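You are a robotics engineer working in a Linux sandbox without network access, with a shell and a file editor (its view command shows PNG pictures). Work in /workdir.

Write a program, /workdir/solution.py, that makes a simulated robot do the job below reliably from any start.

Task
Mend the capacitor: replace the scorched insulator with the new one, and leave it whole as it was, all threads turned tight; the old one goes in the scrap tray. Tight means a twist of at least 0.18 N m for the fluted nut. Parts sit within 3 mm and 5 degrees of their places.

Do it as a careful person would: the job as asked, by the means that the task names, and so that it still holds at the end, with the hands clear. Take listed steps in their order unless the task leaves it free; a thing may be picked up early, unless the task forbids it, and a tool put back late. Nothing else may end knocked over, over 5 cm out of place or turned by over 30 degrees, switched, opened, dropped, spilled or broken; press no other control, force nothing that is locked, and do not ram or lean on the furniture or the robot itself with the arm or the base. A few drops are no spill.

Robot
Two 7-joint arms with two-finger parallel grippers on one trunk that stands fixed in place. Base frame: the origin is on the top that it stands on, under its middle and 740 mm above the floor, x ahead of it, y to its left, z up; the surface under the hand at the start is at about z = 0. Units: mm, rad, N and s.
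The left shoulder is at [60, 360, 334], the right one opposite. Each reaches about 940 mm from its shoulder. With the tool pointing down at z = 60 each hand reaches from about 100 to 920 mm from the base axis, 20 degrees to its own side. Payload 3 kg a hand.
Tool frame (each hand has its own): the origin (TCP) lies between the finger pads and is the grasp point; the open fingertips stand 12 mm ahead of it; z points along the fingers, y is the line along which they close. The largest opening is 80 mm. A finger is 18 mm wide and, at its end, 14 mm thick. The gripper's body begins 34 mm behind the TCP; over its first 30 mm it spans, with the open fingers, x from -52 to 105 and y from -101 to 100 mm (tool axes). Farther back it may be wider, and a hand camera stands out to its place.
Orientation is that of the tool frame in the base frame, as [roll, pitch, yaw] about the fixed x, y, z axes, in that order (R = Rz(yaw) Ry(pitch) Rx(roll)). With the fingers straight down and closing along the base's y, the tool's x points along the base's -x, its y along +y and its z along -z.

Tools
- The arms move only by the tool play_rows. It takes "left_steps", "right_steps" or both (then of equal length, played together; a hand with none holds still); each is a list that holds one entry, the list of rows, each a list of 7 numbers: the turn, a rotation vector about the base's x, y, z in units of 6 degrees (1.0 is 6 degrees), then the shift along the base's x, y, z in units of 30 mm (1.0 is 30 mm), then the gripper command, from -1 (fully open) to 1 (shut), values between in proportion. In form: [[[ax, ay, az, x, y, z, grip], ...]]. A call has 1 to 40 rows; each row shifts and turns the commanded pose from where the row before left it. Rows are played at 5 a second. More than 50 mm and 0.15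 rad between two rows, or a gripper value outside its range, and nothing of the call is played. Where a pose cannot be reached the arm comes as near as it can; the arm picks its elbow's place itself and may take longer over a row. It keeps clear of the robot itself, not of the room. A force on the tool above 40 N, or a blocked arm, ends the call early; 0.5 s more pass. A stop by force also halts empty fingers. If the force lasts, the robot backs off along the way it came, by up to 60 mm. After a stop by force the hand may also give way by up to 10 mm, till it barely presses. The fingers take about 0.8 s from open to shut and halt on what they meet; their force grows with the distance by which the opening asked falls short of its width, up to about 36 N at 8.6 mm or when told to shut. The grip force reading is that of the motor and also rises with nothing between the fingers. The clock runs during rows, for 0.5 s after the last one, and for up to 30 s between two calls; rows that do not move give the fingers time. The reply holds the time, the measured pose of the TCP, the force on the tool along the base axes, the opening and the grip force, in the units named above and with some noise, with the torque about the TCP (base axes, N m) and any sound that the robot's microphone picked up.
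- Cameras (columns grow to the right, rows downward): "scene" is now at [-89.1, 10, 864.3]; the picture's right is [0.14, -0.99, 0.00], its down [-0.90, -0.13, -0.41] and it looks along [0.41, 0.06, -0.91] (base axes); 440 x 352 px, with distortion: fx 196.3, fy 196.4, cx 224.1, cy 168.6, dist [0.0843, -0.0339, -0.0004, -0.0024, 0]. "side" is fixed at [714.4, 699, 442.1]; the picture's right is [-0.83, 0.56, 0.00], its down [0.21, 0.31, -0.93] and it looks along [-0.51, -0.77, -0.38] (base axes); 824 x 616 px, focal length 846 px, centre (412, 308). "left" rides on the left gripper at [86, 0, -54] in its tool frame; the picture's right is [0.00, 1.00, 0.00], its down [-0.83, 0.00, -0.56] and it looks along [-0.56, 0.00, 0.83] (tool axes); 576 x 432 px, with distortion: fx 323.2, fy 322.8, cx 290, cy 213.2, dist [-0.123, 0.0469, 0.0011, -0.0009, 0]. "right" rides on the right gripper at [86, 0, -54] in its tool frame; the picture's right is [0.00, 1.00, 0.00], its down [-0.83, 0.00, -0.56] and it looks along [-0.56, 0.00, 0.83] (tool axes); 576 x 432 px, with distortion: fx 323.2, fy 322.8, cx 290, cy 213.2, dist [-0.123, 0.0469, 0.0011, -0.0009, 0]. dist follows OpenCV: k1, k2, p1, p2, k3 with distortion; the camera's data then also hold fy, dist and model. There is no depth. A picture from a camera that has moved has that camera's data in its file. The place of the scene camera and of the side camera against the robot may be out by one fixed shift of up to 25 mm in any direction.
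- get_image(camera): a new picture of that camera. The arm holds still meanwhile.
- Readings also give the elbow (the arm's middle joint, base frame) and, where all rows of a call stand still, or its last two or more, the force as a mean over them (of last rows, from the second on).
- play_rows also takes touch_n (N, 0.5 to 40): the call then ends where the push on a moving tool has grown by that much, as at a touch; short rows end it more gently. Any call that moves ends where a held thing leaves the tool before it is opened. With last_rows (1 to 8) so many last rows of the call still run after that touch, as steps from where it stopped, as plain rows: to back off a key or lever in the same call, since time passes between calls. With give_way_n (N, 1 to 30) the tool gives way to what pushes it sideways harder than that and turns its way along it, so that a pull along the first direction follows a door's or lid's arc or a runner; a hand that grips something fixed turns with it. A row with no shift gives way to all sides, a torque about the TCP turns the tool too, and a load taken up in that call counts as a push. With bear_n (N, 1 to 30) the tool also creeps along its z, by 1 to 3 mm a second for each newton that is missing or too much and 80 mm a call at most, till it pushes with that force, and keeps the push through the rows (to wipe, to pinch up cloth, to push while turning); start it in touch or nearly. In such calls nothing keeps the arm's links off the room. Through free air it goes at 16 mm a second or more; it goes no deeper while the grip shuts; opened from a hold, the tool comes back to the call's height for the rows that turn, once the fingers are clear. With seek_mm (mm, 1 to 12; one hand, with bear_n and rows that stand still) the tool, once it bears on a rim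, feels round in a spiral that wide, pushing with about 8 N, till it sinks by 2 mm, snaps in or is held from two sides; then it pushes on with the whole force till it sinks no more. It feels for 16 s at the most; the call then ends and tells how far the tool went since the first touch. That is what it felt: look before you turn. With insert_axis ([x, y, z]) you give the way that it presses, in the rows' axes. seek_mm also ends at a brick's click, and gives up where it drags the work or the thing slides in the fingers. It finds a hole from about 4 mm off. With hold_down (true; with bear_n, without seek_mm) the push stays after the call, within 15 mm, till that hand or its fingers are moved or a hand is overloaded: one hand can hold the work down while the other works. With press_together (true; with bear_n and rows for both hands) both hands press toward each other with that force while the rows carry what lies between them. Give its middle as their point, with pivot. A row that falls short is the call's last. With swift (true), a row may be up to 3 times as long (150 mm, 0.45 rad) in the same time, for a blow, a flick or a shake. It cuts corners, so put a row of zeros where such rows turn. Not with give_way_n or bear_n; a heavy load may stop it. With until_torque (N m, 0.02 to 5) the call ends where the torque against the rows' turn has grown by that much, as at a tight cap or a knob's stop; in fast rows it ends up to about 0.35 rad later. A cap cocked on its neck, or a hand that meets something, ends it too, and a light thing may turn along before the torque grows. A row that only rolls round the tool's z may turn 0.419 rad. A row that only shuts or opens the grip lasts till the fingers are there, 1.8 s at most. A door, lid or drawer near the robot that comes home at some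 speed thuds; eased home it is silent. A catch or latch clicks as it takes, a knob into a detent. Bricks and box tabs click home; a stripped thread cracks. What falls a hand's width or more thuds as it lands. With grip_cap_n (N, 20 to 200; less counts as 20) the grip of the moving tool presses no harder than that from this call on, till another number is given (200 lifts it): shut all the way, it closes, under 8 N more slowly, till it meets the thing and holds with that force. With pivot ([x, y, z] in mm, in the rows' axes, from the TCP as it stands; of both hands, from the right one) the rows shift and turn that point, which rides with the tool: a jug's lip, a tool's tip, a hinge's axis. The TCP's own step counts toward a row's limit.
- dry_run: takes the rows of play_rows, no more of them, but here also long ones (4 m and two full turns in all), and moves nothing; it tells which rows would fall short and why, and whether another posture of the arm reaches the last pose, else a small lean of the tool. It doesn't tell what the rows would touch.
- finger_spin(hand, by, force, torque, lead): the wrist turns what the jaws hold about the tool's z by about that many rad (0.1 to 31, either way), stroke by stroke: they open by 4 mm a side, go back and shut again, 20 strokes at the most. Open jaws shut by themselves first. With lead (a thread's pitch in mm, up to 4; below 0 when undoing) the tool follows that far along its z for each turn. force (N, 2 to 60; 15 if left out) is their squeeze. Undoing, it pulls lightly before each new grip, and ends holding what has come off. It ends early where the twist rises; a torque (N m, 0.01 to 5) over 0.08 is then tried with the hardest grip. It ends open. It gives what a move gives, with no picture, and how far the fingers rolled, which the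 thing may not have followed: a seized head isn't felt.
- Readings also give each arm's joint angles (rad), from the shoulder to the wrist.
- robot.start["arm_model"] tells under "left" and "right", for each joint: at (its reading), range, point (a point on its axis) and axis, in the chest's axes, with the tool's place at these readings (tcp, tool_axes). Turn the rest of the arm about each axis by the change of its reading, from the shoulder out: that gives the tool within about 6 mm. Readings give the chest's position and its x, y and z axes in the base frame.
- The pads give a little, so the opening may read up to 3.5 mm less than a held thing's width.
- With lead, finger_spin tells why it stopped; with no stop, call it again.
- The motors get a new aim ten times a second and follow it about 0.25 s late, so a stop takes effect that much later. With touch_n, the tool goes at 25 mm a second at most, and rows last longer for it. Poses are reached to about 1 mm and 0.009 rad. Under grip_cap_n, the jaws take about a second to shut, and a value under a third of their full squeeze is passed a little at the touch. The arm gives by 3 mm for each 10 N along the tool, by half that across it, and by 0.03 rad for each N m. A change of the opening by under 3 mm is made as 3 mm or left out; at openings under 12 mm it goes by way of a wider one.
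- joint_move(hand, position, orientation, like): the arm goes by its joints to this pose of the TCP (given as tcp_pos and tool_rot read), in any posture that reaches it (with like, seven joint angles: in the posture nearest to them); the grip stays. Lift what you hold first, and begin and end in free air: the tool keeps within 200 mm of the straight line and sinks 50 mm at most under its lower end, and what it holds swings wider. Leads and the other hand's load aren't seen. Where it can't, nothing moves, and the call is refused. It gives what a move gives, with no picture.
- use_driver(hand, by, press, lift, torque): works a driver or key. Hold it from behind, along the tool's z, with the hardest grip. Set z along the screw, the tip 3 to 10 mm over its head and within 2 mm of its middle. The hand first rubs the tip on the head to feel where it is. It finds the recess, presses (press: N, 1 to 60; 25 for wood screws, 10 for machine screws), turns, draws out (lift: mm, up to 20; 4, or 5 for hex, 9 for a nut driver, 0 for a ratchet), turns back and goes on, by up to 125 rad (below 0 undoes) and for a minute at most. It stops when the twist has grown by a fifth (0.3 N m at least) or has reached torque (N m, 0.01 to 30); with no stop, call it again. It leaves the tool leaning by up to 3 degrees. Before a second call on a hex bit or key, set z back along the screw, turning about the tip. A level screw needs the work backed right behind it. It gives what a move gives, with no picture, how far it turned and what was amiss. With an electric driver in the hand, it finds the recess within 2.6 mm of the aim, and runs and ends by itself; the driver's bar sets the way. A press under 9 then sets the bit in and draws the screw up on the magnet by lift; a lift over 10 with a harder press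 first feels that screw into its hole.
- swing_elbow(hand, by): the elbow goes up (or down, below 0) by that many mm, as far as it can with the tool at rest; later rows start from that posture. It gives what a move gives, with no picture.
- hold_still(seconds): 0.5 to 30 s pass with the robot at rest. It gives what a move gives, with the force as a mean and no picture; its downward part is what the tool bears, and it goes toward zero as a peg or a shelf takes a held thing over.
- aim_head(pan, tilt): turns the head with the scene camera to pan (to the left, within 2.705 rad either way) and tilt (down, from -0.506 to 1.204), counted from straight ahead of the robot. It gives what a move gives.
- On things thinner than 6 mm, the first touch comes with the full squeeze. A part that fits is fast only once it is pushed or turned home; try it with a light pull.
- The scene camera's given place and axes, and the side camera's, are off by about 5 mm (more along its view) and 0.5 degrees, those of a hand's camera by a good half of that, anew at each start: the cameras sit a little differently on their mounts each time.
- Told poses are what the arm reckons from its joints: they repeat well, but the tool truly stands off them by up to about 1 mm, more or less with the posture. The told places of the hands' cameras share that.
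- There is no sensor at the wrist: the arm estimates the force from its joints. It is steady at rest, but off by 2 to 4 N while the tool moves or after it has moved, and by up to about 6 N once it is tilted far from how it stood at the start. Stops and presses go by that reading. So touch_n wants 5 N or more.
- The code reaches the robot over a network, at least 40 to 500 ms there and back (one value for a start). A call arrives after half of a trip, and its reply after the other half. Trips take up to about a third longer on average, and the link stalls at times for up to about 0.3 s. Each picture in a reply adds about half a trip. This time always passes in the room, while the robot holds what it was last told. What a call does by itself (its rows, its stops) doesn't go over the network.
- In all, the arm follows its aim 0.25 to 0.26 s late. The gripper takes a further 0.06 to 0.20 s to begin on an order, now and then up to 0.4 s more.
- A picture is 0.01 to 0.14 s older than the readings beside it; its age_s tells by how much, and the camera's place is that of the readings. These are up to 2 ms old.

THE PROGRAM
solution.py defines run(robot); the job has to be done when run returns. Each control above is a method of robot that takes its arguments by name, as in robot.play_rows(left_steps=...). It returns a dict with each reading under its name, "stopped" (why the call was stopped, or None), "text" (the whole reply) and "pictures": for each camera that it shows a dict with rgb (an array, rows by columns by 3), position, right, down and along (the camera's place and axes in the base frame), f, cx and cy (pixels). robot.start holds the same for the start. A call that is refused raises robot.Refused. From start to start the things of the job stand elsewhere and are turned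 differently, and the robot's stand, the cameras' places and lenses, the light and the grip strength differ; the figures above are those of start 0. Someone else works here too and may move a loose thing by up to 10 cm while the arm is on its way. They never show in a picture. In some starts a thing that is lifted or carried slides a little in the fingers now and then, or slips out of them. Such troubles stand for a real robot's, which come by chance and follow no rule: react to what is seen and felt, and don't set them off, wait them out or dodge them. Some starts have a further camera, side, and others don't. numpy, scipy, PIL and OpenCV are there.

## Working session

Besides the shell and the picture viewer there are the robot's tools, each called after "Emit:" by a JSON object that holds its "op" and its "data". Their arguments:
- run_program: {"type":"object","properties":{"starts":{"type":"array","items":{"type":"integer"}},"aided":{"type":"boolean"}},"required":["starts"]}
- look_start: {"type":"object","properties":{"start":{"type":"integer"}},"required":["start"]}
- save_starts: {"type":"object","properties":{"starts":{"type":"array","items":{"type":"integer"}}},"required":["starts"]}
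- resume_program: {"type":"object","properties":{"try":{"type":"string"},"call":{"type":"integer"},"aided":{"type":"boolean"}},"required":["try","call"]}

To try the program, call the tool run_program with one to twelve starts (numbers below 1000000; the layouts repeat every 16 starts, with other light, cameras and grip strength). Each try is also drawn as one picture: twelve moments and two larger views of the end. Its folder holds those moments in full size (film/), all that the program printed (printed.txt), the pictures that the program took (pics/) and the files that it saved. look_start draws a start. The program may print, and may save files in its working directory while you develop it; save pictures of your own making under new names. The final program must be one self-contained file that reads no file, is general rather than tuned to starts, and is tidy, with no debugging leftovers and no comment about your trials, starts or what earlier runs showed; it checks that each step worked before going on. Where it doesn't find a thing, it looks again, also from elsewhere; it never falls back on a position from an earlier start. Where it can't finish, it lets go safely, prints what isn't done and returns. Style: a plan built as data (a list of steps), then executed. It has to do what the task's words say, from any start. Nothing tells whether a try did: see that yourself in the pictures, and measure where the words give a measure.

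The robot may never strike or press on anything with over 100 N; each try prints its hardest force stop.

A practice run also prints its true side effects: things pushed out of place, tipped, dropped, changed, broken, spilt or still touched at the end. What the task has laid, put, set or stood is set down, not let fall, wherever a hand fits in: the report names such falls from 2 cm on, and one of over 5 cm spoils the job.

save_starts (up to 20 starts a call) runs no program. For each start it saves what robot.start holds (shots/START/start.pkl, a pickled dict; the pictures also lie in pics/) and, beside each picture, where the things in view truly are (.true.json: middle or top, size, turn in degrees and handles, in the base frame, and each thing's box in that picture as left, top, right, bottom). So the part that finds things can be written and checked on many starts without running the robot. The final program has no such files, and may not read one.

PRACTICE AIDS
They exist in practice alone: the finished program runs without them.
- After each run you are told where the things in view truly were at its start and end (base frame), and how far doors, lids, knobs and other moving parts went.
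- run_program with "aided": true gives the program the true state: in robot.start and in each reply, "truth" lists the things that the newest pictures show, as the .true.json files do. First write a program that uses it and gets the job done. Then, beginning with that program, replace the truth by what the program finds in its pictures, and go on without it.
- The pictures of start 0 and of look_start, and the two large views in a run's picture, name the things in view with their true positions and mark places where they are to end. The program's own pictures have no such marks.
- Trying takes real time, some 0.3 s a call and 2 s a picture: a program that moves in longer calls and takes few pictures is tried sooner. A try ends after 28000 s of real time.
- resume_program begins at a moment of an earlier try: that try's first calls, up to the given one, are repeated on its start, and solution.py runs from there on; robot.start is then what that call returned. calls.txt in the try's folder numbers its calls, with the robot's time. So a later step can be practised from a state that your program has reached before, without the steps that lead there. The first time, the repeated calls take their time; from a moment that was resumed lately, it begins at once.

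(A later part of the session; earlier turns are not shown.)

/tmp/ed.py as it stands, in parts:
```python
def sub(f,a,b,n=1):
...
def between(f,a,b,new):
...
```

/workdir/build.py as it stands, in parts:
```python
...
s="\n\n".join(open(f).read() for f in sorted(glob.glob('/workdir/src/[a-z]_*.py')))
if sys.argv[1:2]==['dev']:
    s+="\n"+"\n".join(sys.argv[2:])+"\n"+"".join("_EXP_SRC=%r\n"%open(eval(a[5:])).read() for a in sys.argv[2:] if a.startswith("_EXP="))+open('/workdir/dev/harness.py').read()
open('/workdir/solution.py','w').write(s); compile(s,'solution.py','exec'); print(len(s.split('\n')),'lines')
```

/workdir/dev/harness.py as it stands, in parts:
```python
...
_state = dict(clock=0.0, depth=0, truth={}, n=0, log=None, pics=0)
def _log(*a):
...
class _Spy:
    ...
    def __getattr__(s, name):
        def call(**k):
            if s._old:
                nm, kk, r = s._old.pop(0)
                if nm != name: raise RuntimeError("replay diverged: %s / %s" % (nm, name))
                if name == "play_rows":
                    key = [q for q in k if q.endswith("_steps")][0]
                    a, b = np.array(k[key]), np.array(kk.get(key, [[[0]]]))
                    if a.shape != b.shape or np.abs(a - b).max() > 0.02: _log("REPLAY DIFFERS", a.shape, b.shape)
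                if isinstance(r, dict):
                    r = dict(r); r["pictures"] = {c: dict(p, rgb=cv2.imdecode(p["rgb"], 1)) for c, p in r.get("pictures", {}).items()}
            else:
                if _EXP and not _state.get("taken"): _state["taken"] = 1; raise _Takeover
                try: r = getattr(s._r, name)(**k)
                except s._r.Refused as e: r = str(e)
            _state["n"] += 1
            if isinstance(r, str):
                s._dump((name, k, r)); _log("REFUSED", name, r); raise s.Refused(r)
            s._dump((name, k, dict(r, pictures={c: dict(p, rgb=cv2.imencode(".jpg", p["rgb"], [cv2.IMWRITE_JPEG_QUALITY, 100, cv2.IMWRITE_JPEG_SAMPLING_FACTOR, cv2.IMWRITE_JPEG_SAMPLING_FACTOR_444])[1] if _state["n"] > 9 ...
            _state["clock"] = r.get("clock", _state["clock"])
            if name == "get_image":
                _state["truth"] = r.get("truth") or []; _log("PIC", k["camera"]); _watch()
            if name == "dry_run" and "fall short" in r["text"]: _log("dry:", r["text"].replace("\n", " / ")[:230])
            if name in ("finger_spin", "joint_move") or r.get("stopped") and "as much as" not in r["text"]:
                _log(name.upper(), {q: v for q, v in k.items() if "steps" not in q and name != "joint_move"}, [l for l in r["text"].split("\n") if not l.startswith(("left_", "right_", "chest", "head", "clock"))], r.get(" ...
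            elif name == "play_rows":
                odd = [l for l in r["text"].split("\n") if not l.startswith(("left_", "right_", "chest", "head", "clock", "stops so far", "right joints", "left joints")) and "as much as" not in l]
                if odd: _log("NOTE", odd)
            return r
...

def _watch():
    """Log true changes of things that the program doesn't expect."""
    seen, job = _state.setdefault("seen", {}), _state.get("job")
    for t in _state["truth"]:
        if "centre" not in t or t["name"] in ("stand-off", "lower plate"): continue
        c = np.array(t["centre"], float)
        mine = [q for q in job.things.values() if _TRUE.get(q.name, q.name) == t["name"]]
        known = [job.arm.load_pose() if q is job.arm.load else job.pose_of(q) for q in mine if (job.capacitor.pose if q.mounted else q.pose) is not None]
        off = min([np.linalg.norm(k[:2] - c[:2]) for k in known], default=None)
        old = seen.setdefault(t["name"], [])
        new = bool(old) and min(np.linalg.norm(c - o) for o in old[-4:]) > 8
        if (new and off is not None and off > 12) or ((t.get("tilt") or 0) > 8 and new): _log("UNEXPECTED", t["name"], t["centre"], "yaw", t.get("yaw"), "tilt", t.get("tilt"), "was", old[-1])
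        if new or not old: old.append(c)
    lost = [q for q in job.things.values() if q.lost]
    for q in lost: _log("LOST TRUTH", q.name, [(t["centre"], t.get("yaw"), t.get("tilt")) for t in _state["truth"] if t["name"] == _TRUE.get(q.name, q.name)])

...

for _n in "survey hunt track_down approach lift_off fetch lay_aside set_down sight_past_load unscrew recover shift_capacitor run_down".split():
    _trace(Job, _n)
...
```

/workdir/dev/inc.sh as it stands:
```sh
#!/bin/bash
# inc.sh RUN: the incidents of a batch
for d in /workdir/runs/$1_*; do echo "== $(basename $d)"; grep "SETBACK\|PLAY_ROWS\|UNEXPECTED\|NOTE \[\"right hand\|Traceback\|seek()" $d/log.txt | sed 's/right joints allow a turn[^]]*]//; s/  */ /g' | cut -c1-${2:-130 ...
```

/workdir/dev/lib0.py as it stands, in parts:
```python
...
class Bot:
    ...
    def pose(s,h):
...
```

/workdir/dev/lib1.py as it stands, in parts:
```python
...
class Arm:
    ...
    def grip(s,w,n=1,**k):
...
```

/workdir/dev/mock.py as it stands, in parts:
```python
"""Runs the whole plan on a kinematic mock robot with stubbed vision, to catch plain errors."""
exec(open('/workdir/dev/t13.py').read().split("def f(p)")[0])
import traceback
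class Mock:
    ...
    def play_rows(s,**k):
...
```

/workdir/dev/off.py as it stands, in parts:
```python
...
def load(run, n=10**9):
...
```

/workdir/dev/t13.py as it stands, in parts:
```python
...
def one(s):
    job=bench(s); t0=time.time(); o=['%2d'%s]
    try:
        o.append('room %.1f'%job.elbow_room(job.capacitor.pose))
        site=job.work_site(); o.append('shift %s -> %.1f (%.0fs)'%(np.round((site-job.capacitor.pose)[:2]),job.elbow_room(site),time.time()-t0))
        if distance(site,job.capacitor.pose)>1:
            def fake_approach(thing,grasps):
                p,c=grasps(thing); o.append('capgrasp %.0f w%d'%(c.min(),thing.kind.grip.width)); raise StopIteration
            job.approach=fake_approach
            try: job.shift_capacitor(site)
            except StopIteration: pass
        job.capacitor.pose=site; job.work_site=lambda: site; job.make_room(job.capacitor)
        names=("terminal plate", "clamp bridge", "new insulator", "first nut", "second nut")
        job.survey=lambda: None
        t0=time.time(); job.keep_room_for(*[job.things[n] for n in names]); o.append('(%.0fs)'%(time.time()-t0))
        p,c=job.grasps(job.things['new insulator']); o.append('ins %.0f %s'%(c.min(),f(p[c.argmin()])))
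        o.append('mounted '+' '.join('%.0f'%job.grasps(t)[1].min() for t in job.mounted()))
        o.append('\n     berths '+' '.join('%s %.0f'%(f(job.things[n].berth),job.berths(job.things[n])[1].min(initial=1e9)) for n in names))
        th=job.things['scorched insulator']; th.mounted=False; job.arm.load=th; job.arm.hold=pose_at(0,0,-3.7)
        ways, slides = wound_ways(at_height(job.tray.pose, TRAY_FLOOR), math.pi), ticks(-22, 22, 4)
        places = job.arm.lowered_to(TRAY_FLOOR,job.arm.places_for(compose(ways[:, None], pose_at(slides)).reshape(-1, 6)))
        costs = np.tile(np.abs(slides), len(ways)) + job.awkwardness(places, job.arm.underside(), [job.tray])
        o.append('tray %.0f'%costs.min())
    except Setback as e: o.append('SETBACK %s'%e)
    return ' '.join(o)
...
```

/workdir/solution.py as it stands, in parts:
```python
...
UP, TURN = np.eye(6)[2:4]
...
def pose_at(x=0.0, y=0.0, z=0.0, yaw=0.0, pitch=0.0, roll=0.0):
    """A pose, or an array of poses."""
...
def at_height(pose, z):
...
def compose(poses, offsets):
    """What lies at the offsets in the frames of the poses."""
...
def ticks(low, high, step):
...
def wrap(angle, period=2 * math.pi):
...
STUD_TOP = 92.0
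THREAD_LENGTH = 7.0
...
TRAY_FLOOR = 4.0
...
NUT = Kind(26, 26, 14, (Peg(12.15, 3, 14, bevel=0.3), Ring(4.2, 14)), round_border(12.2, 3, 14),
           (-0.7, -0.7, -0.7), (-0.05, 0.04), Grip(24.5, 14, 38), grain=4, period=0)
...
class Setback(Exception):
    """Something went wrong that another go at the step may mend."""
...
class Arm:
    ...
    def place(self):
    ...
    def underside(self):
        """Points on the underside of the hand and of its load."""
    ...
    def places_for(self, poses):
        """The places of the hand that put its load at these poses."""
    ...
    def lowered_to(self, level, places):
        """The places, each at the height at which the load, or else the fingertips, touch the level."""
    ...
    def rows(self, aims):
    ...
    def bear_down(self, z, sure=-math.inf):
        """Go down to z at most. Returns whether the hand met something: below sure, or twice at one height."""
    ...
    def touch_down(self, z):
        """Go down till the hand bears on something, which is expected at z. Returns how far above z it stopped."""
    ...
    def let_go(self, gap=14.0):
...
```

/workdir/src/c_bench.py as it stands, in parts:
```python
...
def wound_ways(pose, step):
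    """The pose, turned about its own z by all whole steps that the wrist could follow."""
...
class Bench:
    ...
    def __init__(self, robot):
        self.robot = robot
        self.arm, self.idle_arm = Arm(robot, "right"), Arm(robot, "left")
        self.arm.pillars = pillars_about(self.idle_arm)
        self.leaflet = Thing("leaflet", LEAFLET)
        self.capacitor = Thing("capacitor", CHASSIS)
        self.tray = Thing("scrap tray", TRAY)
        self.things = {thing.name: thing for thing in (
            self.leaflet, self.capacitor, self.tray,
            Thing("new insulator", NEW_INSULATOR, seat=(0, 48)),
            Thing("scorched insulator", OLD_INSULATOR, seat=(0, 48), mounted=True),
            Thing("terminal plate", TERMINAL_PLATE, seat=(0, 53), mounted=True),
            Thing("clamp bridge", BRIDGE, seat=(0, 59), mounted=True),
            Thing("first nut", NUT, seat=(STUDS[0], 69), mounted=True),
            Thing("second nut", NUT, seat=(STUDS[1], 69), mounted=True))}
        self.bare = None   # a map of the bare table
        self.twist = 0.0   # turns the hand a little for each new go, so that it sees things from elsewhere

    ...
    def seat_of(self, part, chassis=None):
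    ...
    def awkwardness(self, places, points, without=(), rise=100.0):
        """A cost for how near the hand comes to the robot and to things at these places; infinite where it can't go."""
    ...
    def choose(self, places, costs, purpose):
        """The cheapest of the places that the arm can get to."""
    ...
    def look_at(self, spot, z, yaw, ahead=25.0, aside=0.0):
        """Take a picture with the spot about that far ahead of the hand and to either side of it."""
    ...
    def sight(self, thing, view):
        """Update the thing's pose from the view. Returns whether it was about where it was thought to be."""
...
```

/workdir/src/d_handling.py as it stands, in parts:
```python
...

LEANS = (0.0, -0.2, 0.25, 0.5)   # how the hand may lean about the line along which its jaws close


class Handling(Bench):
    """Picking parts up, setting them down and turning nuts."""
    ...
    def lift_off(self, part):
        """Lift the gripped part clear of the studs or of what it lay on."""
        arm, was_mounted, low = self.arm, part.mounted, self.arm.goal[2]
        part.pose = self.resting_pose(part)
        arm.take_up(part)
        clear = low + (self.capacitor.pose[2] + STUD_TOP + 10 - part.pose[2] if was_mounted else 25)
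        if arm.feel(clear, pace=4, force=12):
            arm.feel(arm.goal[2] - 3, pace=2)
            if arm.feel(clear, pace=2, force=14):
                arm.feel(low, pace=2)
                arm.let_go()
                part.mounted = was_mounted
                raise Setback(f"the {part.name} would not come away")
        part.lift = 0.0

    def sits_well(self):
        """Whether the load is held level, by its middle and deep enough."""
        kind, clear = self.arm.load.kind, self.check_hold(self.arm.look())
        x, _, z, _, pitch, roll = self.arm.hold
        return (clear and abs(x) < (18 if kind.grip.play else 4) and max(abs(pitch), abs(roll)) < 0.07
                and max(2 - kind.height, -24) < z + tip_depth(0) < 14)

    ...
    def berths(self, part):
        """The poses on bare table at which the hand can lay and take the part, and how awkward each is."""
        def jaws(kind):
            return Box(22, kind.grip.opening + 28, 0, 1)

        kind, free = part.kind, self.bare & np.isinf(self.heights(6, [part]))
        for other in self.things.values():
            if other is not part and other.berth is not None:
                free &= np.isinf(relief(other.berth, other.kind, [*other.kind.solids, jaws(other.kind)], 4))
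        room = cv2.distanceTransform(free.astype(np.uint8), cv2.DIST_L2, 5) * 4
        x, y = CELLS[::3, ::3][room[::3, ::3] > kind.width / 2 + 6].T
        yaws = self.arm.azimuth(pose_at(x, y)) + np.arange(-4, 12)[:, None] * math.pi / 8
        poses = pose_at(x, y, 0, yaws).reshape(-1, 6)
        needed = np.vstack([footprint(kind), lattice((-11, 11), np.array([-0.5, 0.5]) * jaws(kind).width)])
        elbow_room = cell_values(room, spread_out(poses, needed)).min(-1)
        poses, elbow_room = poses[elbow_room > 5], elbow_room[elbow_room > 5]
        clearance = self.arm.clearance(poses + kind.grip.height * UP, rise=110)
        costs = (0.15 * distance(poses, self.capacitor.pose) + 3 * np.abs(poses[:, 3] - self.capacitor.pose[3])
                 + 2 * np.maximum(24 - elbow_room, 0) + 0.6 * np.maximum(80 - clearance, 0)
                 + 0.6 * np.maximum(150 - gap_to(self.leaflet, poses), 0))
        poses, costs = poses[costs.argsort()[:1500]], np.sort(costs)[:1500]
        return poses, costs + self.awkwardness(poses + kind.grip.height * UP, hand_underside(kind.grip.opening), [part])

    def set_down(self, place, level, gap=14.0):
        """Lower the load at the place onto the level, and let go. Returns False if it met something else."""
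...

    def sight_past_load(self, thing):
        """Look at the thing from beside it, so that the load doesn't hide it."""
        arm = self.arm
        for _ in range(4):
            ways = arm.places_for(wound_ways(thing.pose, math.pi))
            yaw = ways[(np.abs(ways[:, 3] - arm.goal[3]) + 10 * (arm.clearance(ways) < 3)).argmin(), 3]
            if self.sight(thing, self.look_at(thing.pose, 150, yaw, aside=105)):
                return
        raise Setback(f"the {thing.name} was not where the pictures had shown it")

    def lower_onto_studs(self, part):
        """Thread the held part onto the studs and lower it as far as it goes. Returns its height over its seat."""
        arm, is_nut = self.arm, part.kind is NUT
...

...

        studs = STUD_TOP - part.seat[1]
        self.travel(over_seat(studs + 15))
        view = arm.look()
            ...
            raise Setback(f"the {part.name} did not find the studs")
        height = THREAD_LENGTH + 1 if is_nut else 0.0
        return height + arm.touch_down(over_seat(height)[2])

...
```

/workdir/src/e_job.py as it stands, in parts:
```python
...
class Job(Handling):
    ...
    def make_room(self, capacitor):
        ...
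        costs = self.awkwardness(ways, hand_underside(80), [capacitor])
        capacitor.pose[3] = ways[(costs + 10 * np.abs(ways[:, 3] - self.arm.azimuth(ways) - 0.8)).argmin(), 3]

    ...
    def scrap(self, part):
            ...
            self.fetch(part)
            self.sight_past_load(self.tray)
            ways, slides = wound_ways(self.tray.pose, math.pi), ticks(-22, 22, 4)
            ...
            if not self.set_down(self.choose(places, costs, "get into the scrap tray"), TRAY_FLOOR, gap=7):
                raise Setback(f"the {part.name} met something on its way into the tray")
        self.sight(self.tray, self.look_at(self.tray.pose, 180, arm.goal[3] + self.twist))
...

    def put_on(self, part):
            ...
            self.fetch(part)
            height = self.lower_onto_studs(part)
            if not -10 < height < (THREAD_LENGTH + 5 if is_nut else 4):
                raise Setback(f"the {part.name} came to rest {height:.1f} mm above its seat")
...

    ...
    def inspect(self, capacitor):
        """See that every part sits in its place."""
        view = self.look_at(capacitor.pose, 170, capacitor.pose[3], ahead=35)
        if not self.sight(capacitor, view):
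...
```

View /workdir/runs/028_start18/film.png

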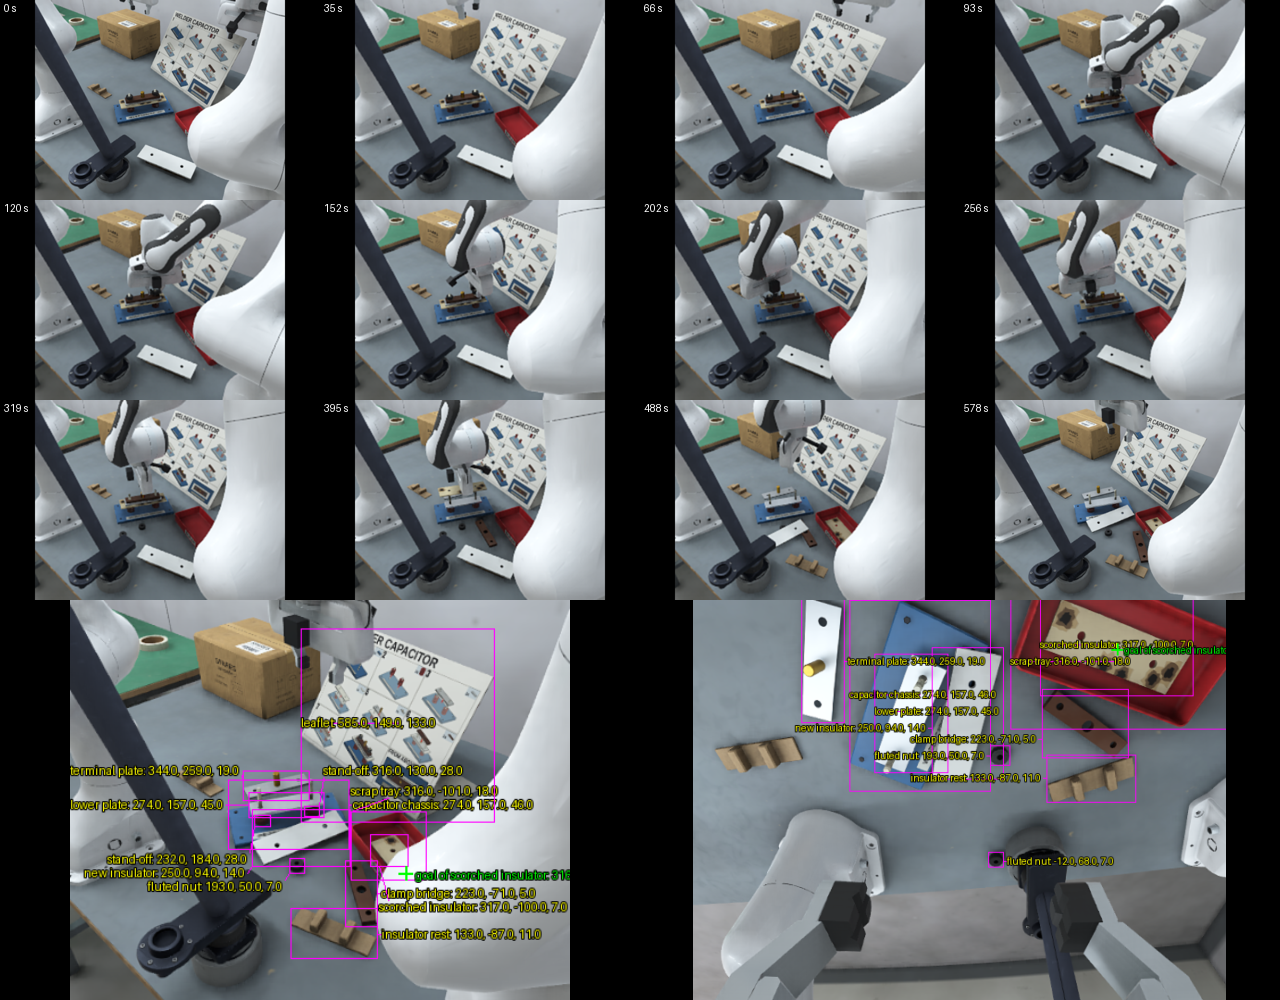

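```bash
cd /workdir; cat > /tmp/p4.py <<'E'
exec(open('/workdir/dev/ed.py').read())
sub('c_bench.py','''        self.twist = 0.0   # turns''','''        self.work_yaw = 0.0   # the hand's yaw for the work at the capacitor
        self.twist = 0.0   # turns''')
sub('e_job.py','        capacitor.pose[3] = ways[(costs','        self.work_yaw = ways[(costs')
sub('e_job.py','170, capacitor.pose[3], ahead=35)','170, self.work_yaw, ahead=35)')
sub('d_handling.py','poses[:, 3] - self.capacitor.pose[3])','poses[:, 3] - self.work_yaw)')
sub('d_handling.py','abs(x) < (18 if kind.grip.play else 4)','abs(x) < (36 if kind.grip.play else 4)')
between('d_handling.py','    def sight_past_load(self, thing):','        studs = STUD_TOP','''    def aim_at(self, thing, options):
        """Choose among the places that options() offers at the thing, after a look at it from beside the load."""
        purpose = f"bring the {self.arm.load.name} to the {thing.name}"
        for _ in range(4):
            if self.sight(thing, self.look_at(thing.pose, 150, self.choose(*options(), purpose)[3], aside=105)):
                return self.choose(*options(), purpose)
        raise Setback(f"the {thing.name} was not where the pictures had shown it")

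    def tray_places(self):
        """The places at which the hand could lay its load into the tray, and how awkward each is."""
        arm, ways, slides = self.arm, wound_ways(self.tray.pose, math.pi), ticks(-22, 22, 4)
        places = arm.lowered_to(TRAY_FLOOR, arm.places_for(compose(ways[:, None], pose_at(slides)).reshape(-1, 6)))
        return places, np.tile(np.abs(slides), len(ways)) + self.awkwardness(places, arm.underside(), [self.tray])

    def seat_places(self):
        """The places at which the hand could seat its load, and how awkward each is."""
        arm, period = self.arm, self.arm.load.kind.period
        seats = wound_ways(self.seat_of(arm.load), period or 0.05)
        places, reversed_ = arm.places_for(seats), np.abs(wrap(seats[:, 3] - self.capacitor.pose[3])) * bool(period)
        return places, 12 * reversed_ + self.awkwardness(places, arm.underside(), [self.capacitor], rise=60)

    def lower_onto_studs(self, part):
        """Thread the held part onto the studs and lower it as far as it goes."""
        arm, is_nut = self.arm, part.kind is NUT
        turn = compose(self.aim_at(self.capacitor, self.seat_places), arm.hold)[3] - self.capacitor.pose[3]

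        def over_seat(height):
            return arm.places_for(self.seat_of(part) + height * UP + turn * TURN)

''')
between('d_handling.py','        height = THREAD_LENGTH + 1 if is_nut else 0.0\n','    # nuts','''        rest = over_seat((THREAD_LENGTH + 1) * is_nut)[2]
        if abs(arm.hold[0]) > 18 and rest < LOWEST_OVER_STUD:
            rest = LOWEST_OVER_STUD
            arm.bear_down(rest)
        else:
            arm.touch_down(rest)
        if arm.place[2] > rest + 4:
            raise Setback(f"the {part.name} stuck {arm.place[2] - rest:.0f} mm above its seat")

''')
sub('d_handling.py','''along which its jaws close

''','''along which its jaws close
LOWEST_OVER_STUD = STUD_TOP - 32   # for the TCP, where the gripper's body is over a stud

''')
between('e_job.py','            self.sight_past_load(self.tray)','                raise Setback(f"the {part.name} met something on its way into','''            if not self.set_down(self.aim_at(self.tray, self.tray_places), TRAY_FLOOR, gap=7):
''')
between('e_job.py','            height = self.lower_onto_studs(part)','            arm.let_go()\n            part.mounted','''            self.lower_onto_studs(part)
''')
sub('dev/harness.py','set_down sight_past_load unscrew','set_down aim_at unscrew')
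sub('dev/harness.py','''                try: r = getattr(s._r, name)(**k)
''','''                try: r = _inject(s._r, k) if name == "play_rows" and _DROP else getattr(s._r, name)(**k)
''')
sub('dev/harness.py','''def _watch():''','''_DROP = globals().get("_DROP")          # chance per carried row that the harness lets the load fall
_rng = np.random.default_rng()
def _inject(robot, k):
    job = _state.get("job"); rows = k.get("right_steps", [[]])[0]
    if job is None or job.arm.load is None or not job.arm.load.seat or len(rows) < 3 or "bear_n" in k or _rng.random() > _DROP * len(rows) * (0.3 if "touch_n" in k else 1):
        return robot.play_rows(**k)
    cut = _rng.integers(1, len(rows)); part = job.arm.load
    r = robot.play_rows(**dict(k, right_steps=[rows[:cut]]))
    if r["stopped"]: return r
    robot.play_rows(right_steps=[[[0, 0, 0, 0, 0, 0, max(1 - (part.kind.grip.width + 3.5) / 40, -1)]] * 3])
    r = robot.play_rows(right_steps=[[[0, 0, 0, 0, 0, 0, 1]]])
    _log("INJECTED DROP", part.name, "at", r["right_tcp_pos"], "w", r["right_width"])
    return dict(r, stopped="the held thing left the tool", text=r["text"] + "\\nthe held thing left the tool")

def _watch():''')
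sub('dev/inc.sh','SETBACK','INJECTED\\|SETBACK')
sub('dev/t13.py','''        ways, slides = wound_ways(at_height(job.tray.pose, TRAY_FLOOR), math.pi), ticks(-22, 22, 4)
        places = job.arm.lowered_to(TRAY_FLOOR,job.arm.places_for(compose(ways[:, None], pose_at(slides)).reshape(-1, 6)))
        costs = np.tile(np.abs(slides), len(ways)) + job.awkwardness(places, job.arm.underside(), [job.tray])
''','''        places,costs=job.tray_places()
''')
E
python3 /tmp/p4.py && python3 build.py && awk 'length>120' solution.py; python3 dev/mock.py 2 8 6 15; python3 build.py dev "_DROP=0.012"; python3 - <<'E'
import pickle,glob
# how many carried rows has a run?
for d in sorted(glob.glob('/workdir/runs/028_start1[69]')):
    n=0
    with open(d+'/calls.pkl','rb') as f:
        pickle.load(f)
        try:
            while 1:
                c=pickle.load(f)
                if c[0]=='play_rows' and 'right_steps' in c[1]:
                    r=c[1]['right_steps'][0]
                    if len(r)>=3 and r[0][6]==1 and abs(sum(x[3] for x in r))+abs(sum(x[4] for x in r))+abs(sum(x[5] for x in r))>0.3: n+=len(r)*(0.3 if 'touch_n' in c[1] else 1)
        except EOFError: print(d,n)
E
```

```text
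1787 lines
2 ok calls 521 rows 2197 minclear 7 cpu 12
8 ok calls 547 rows 2311 minclear 15 cpu 13
6 ok calls 561 rows 2349 minclear 11 cpu 17
15 ok calls 560 rows 2319 minclear 8 cpu 15
1967 lines
/workdir/runs/028_start16 265.2000000000001
/workdir/runs/028_start19 322.60000000000014
```

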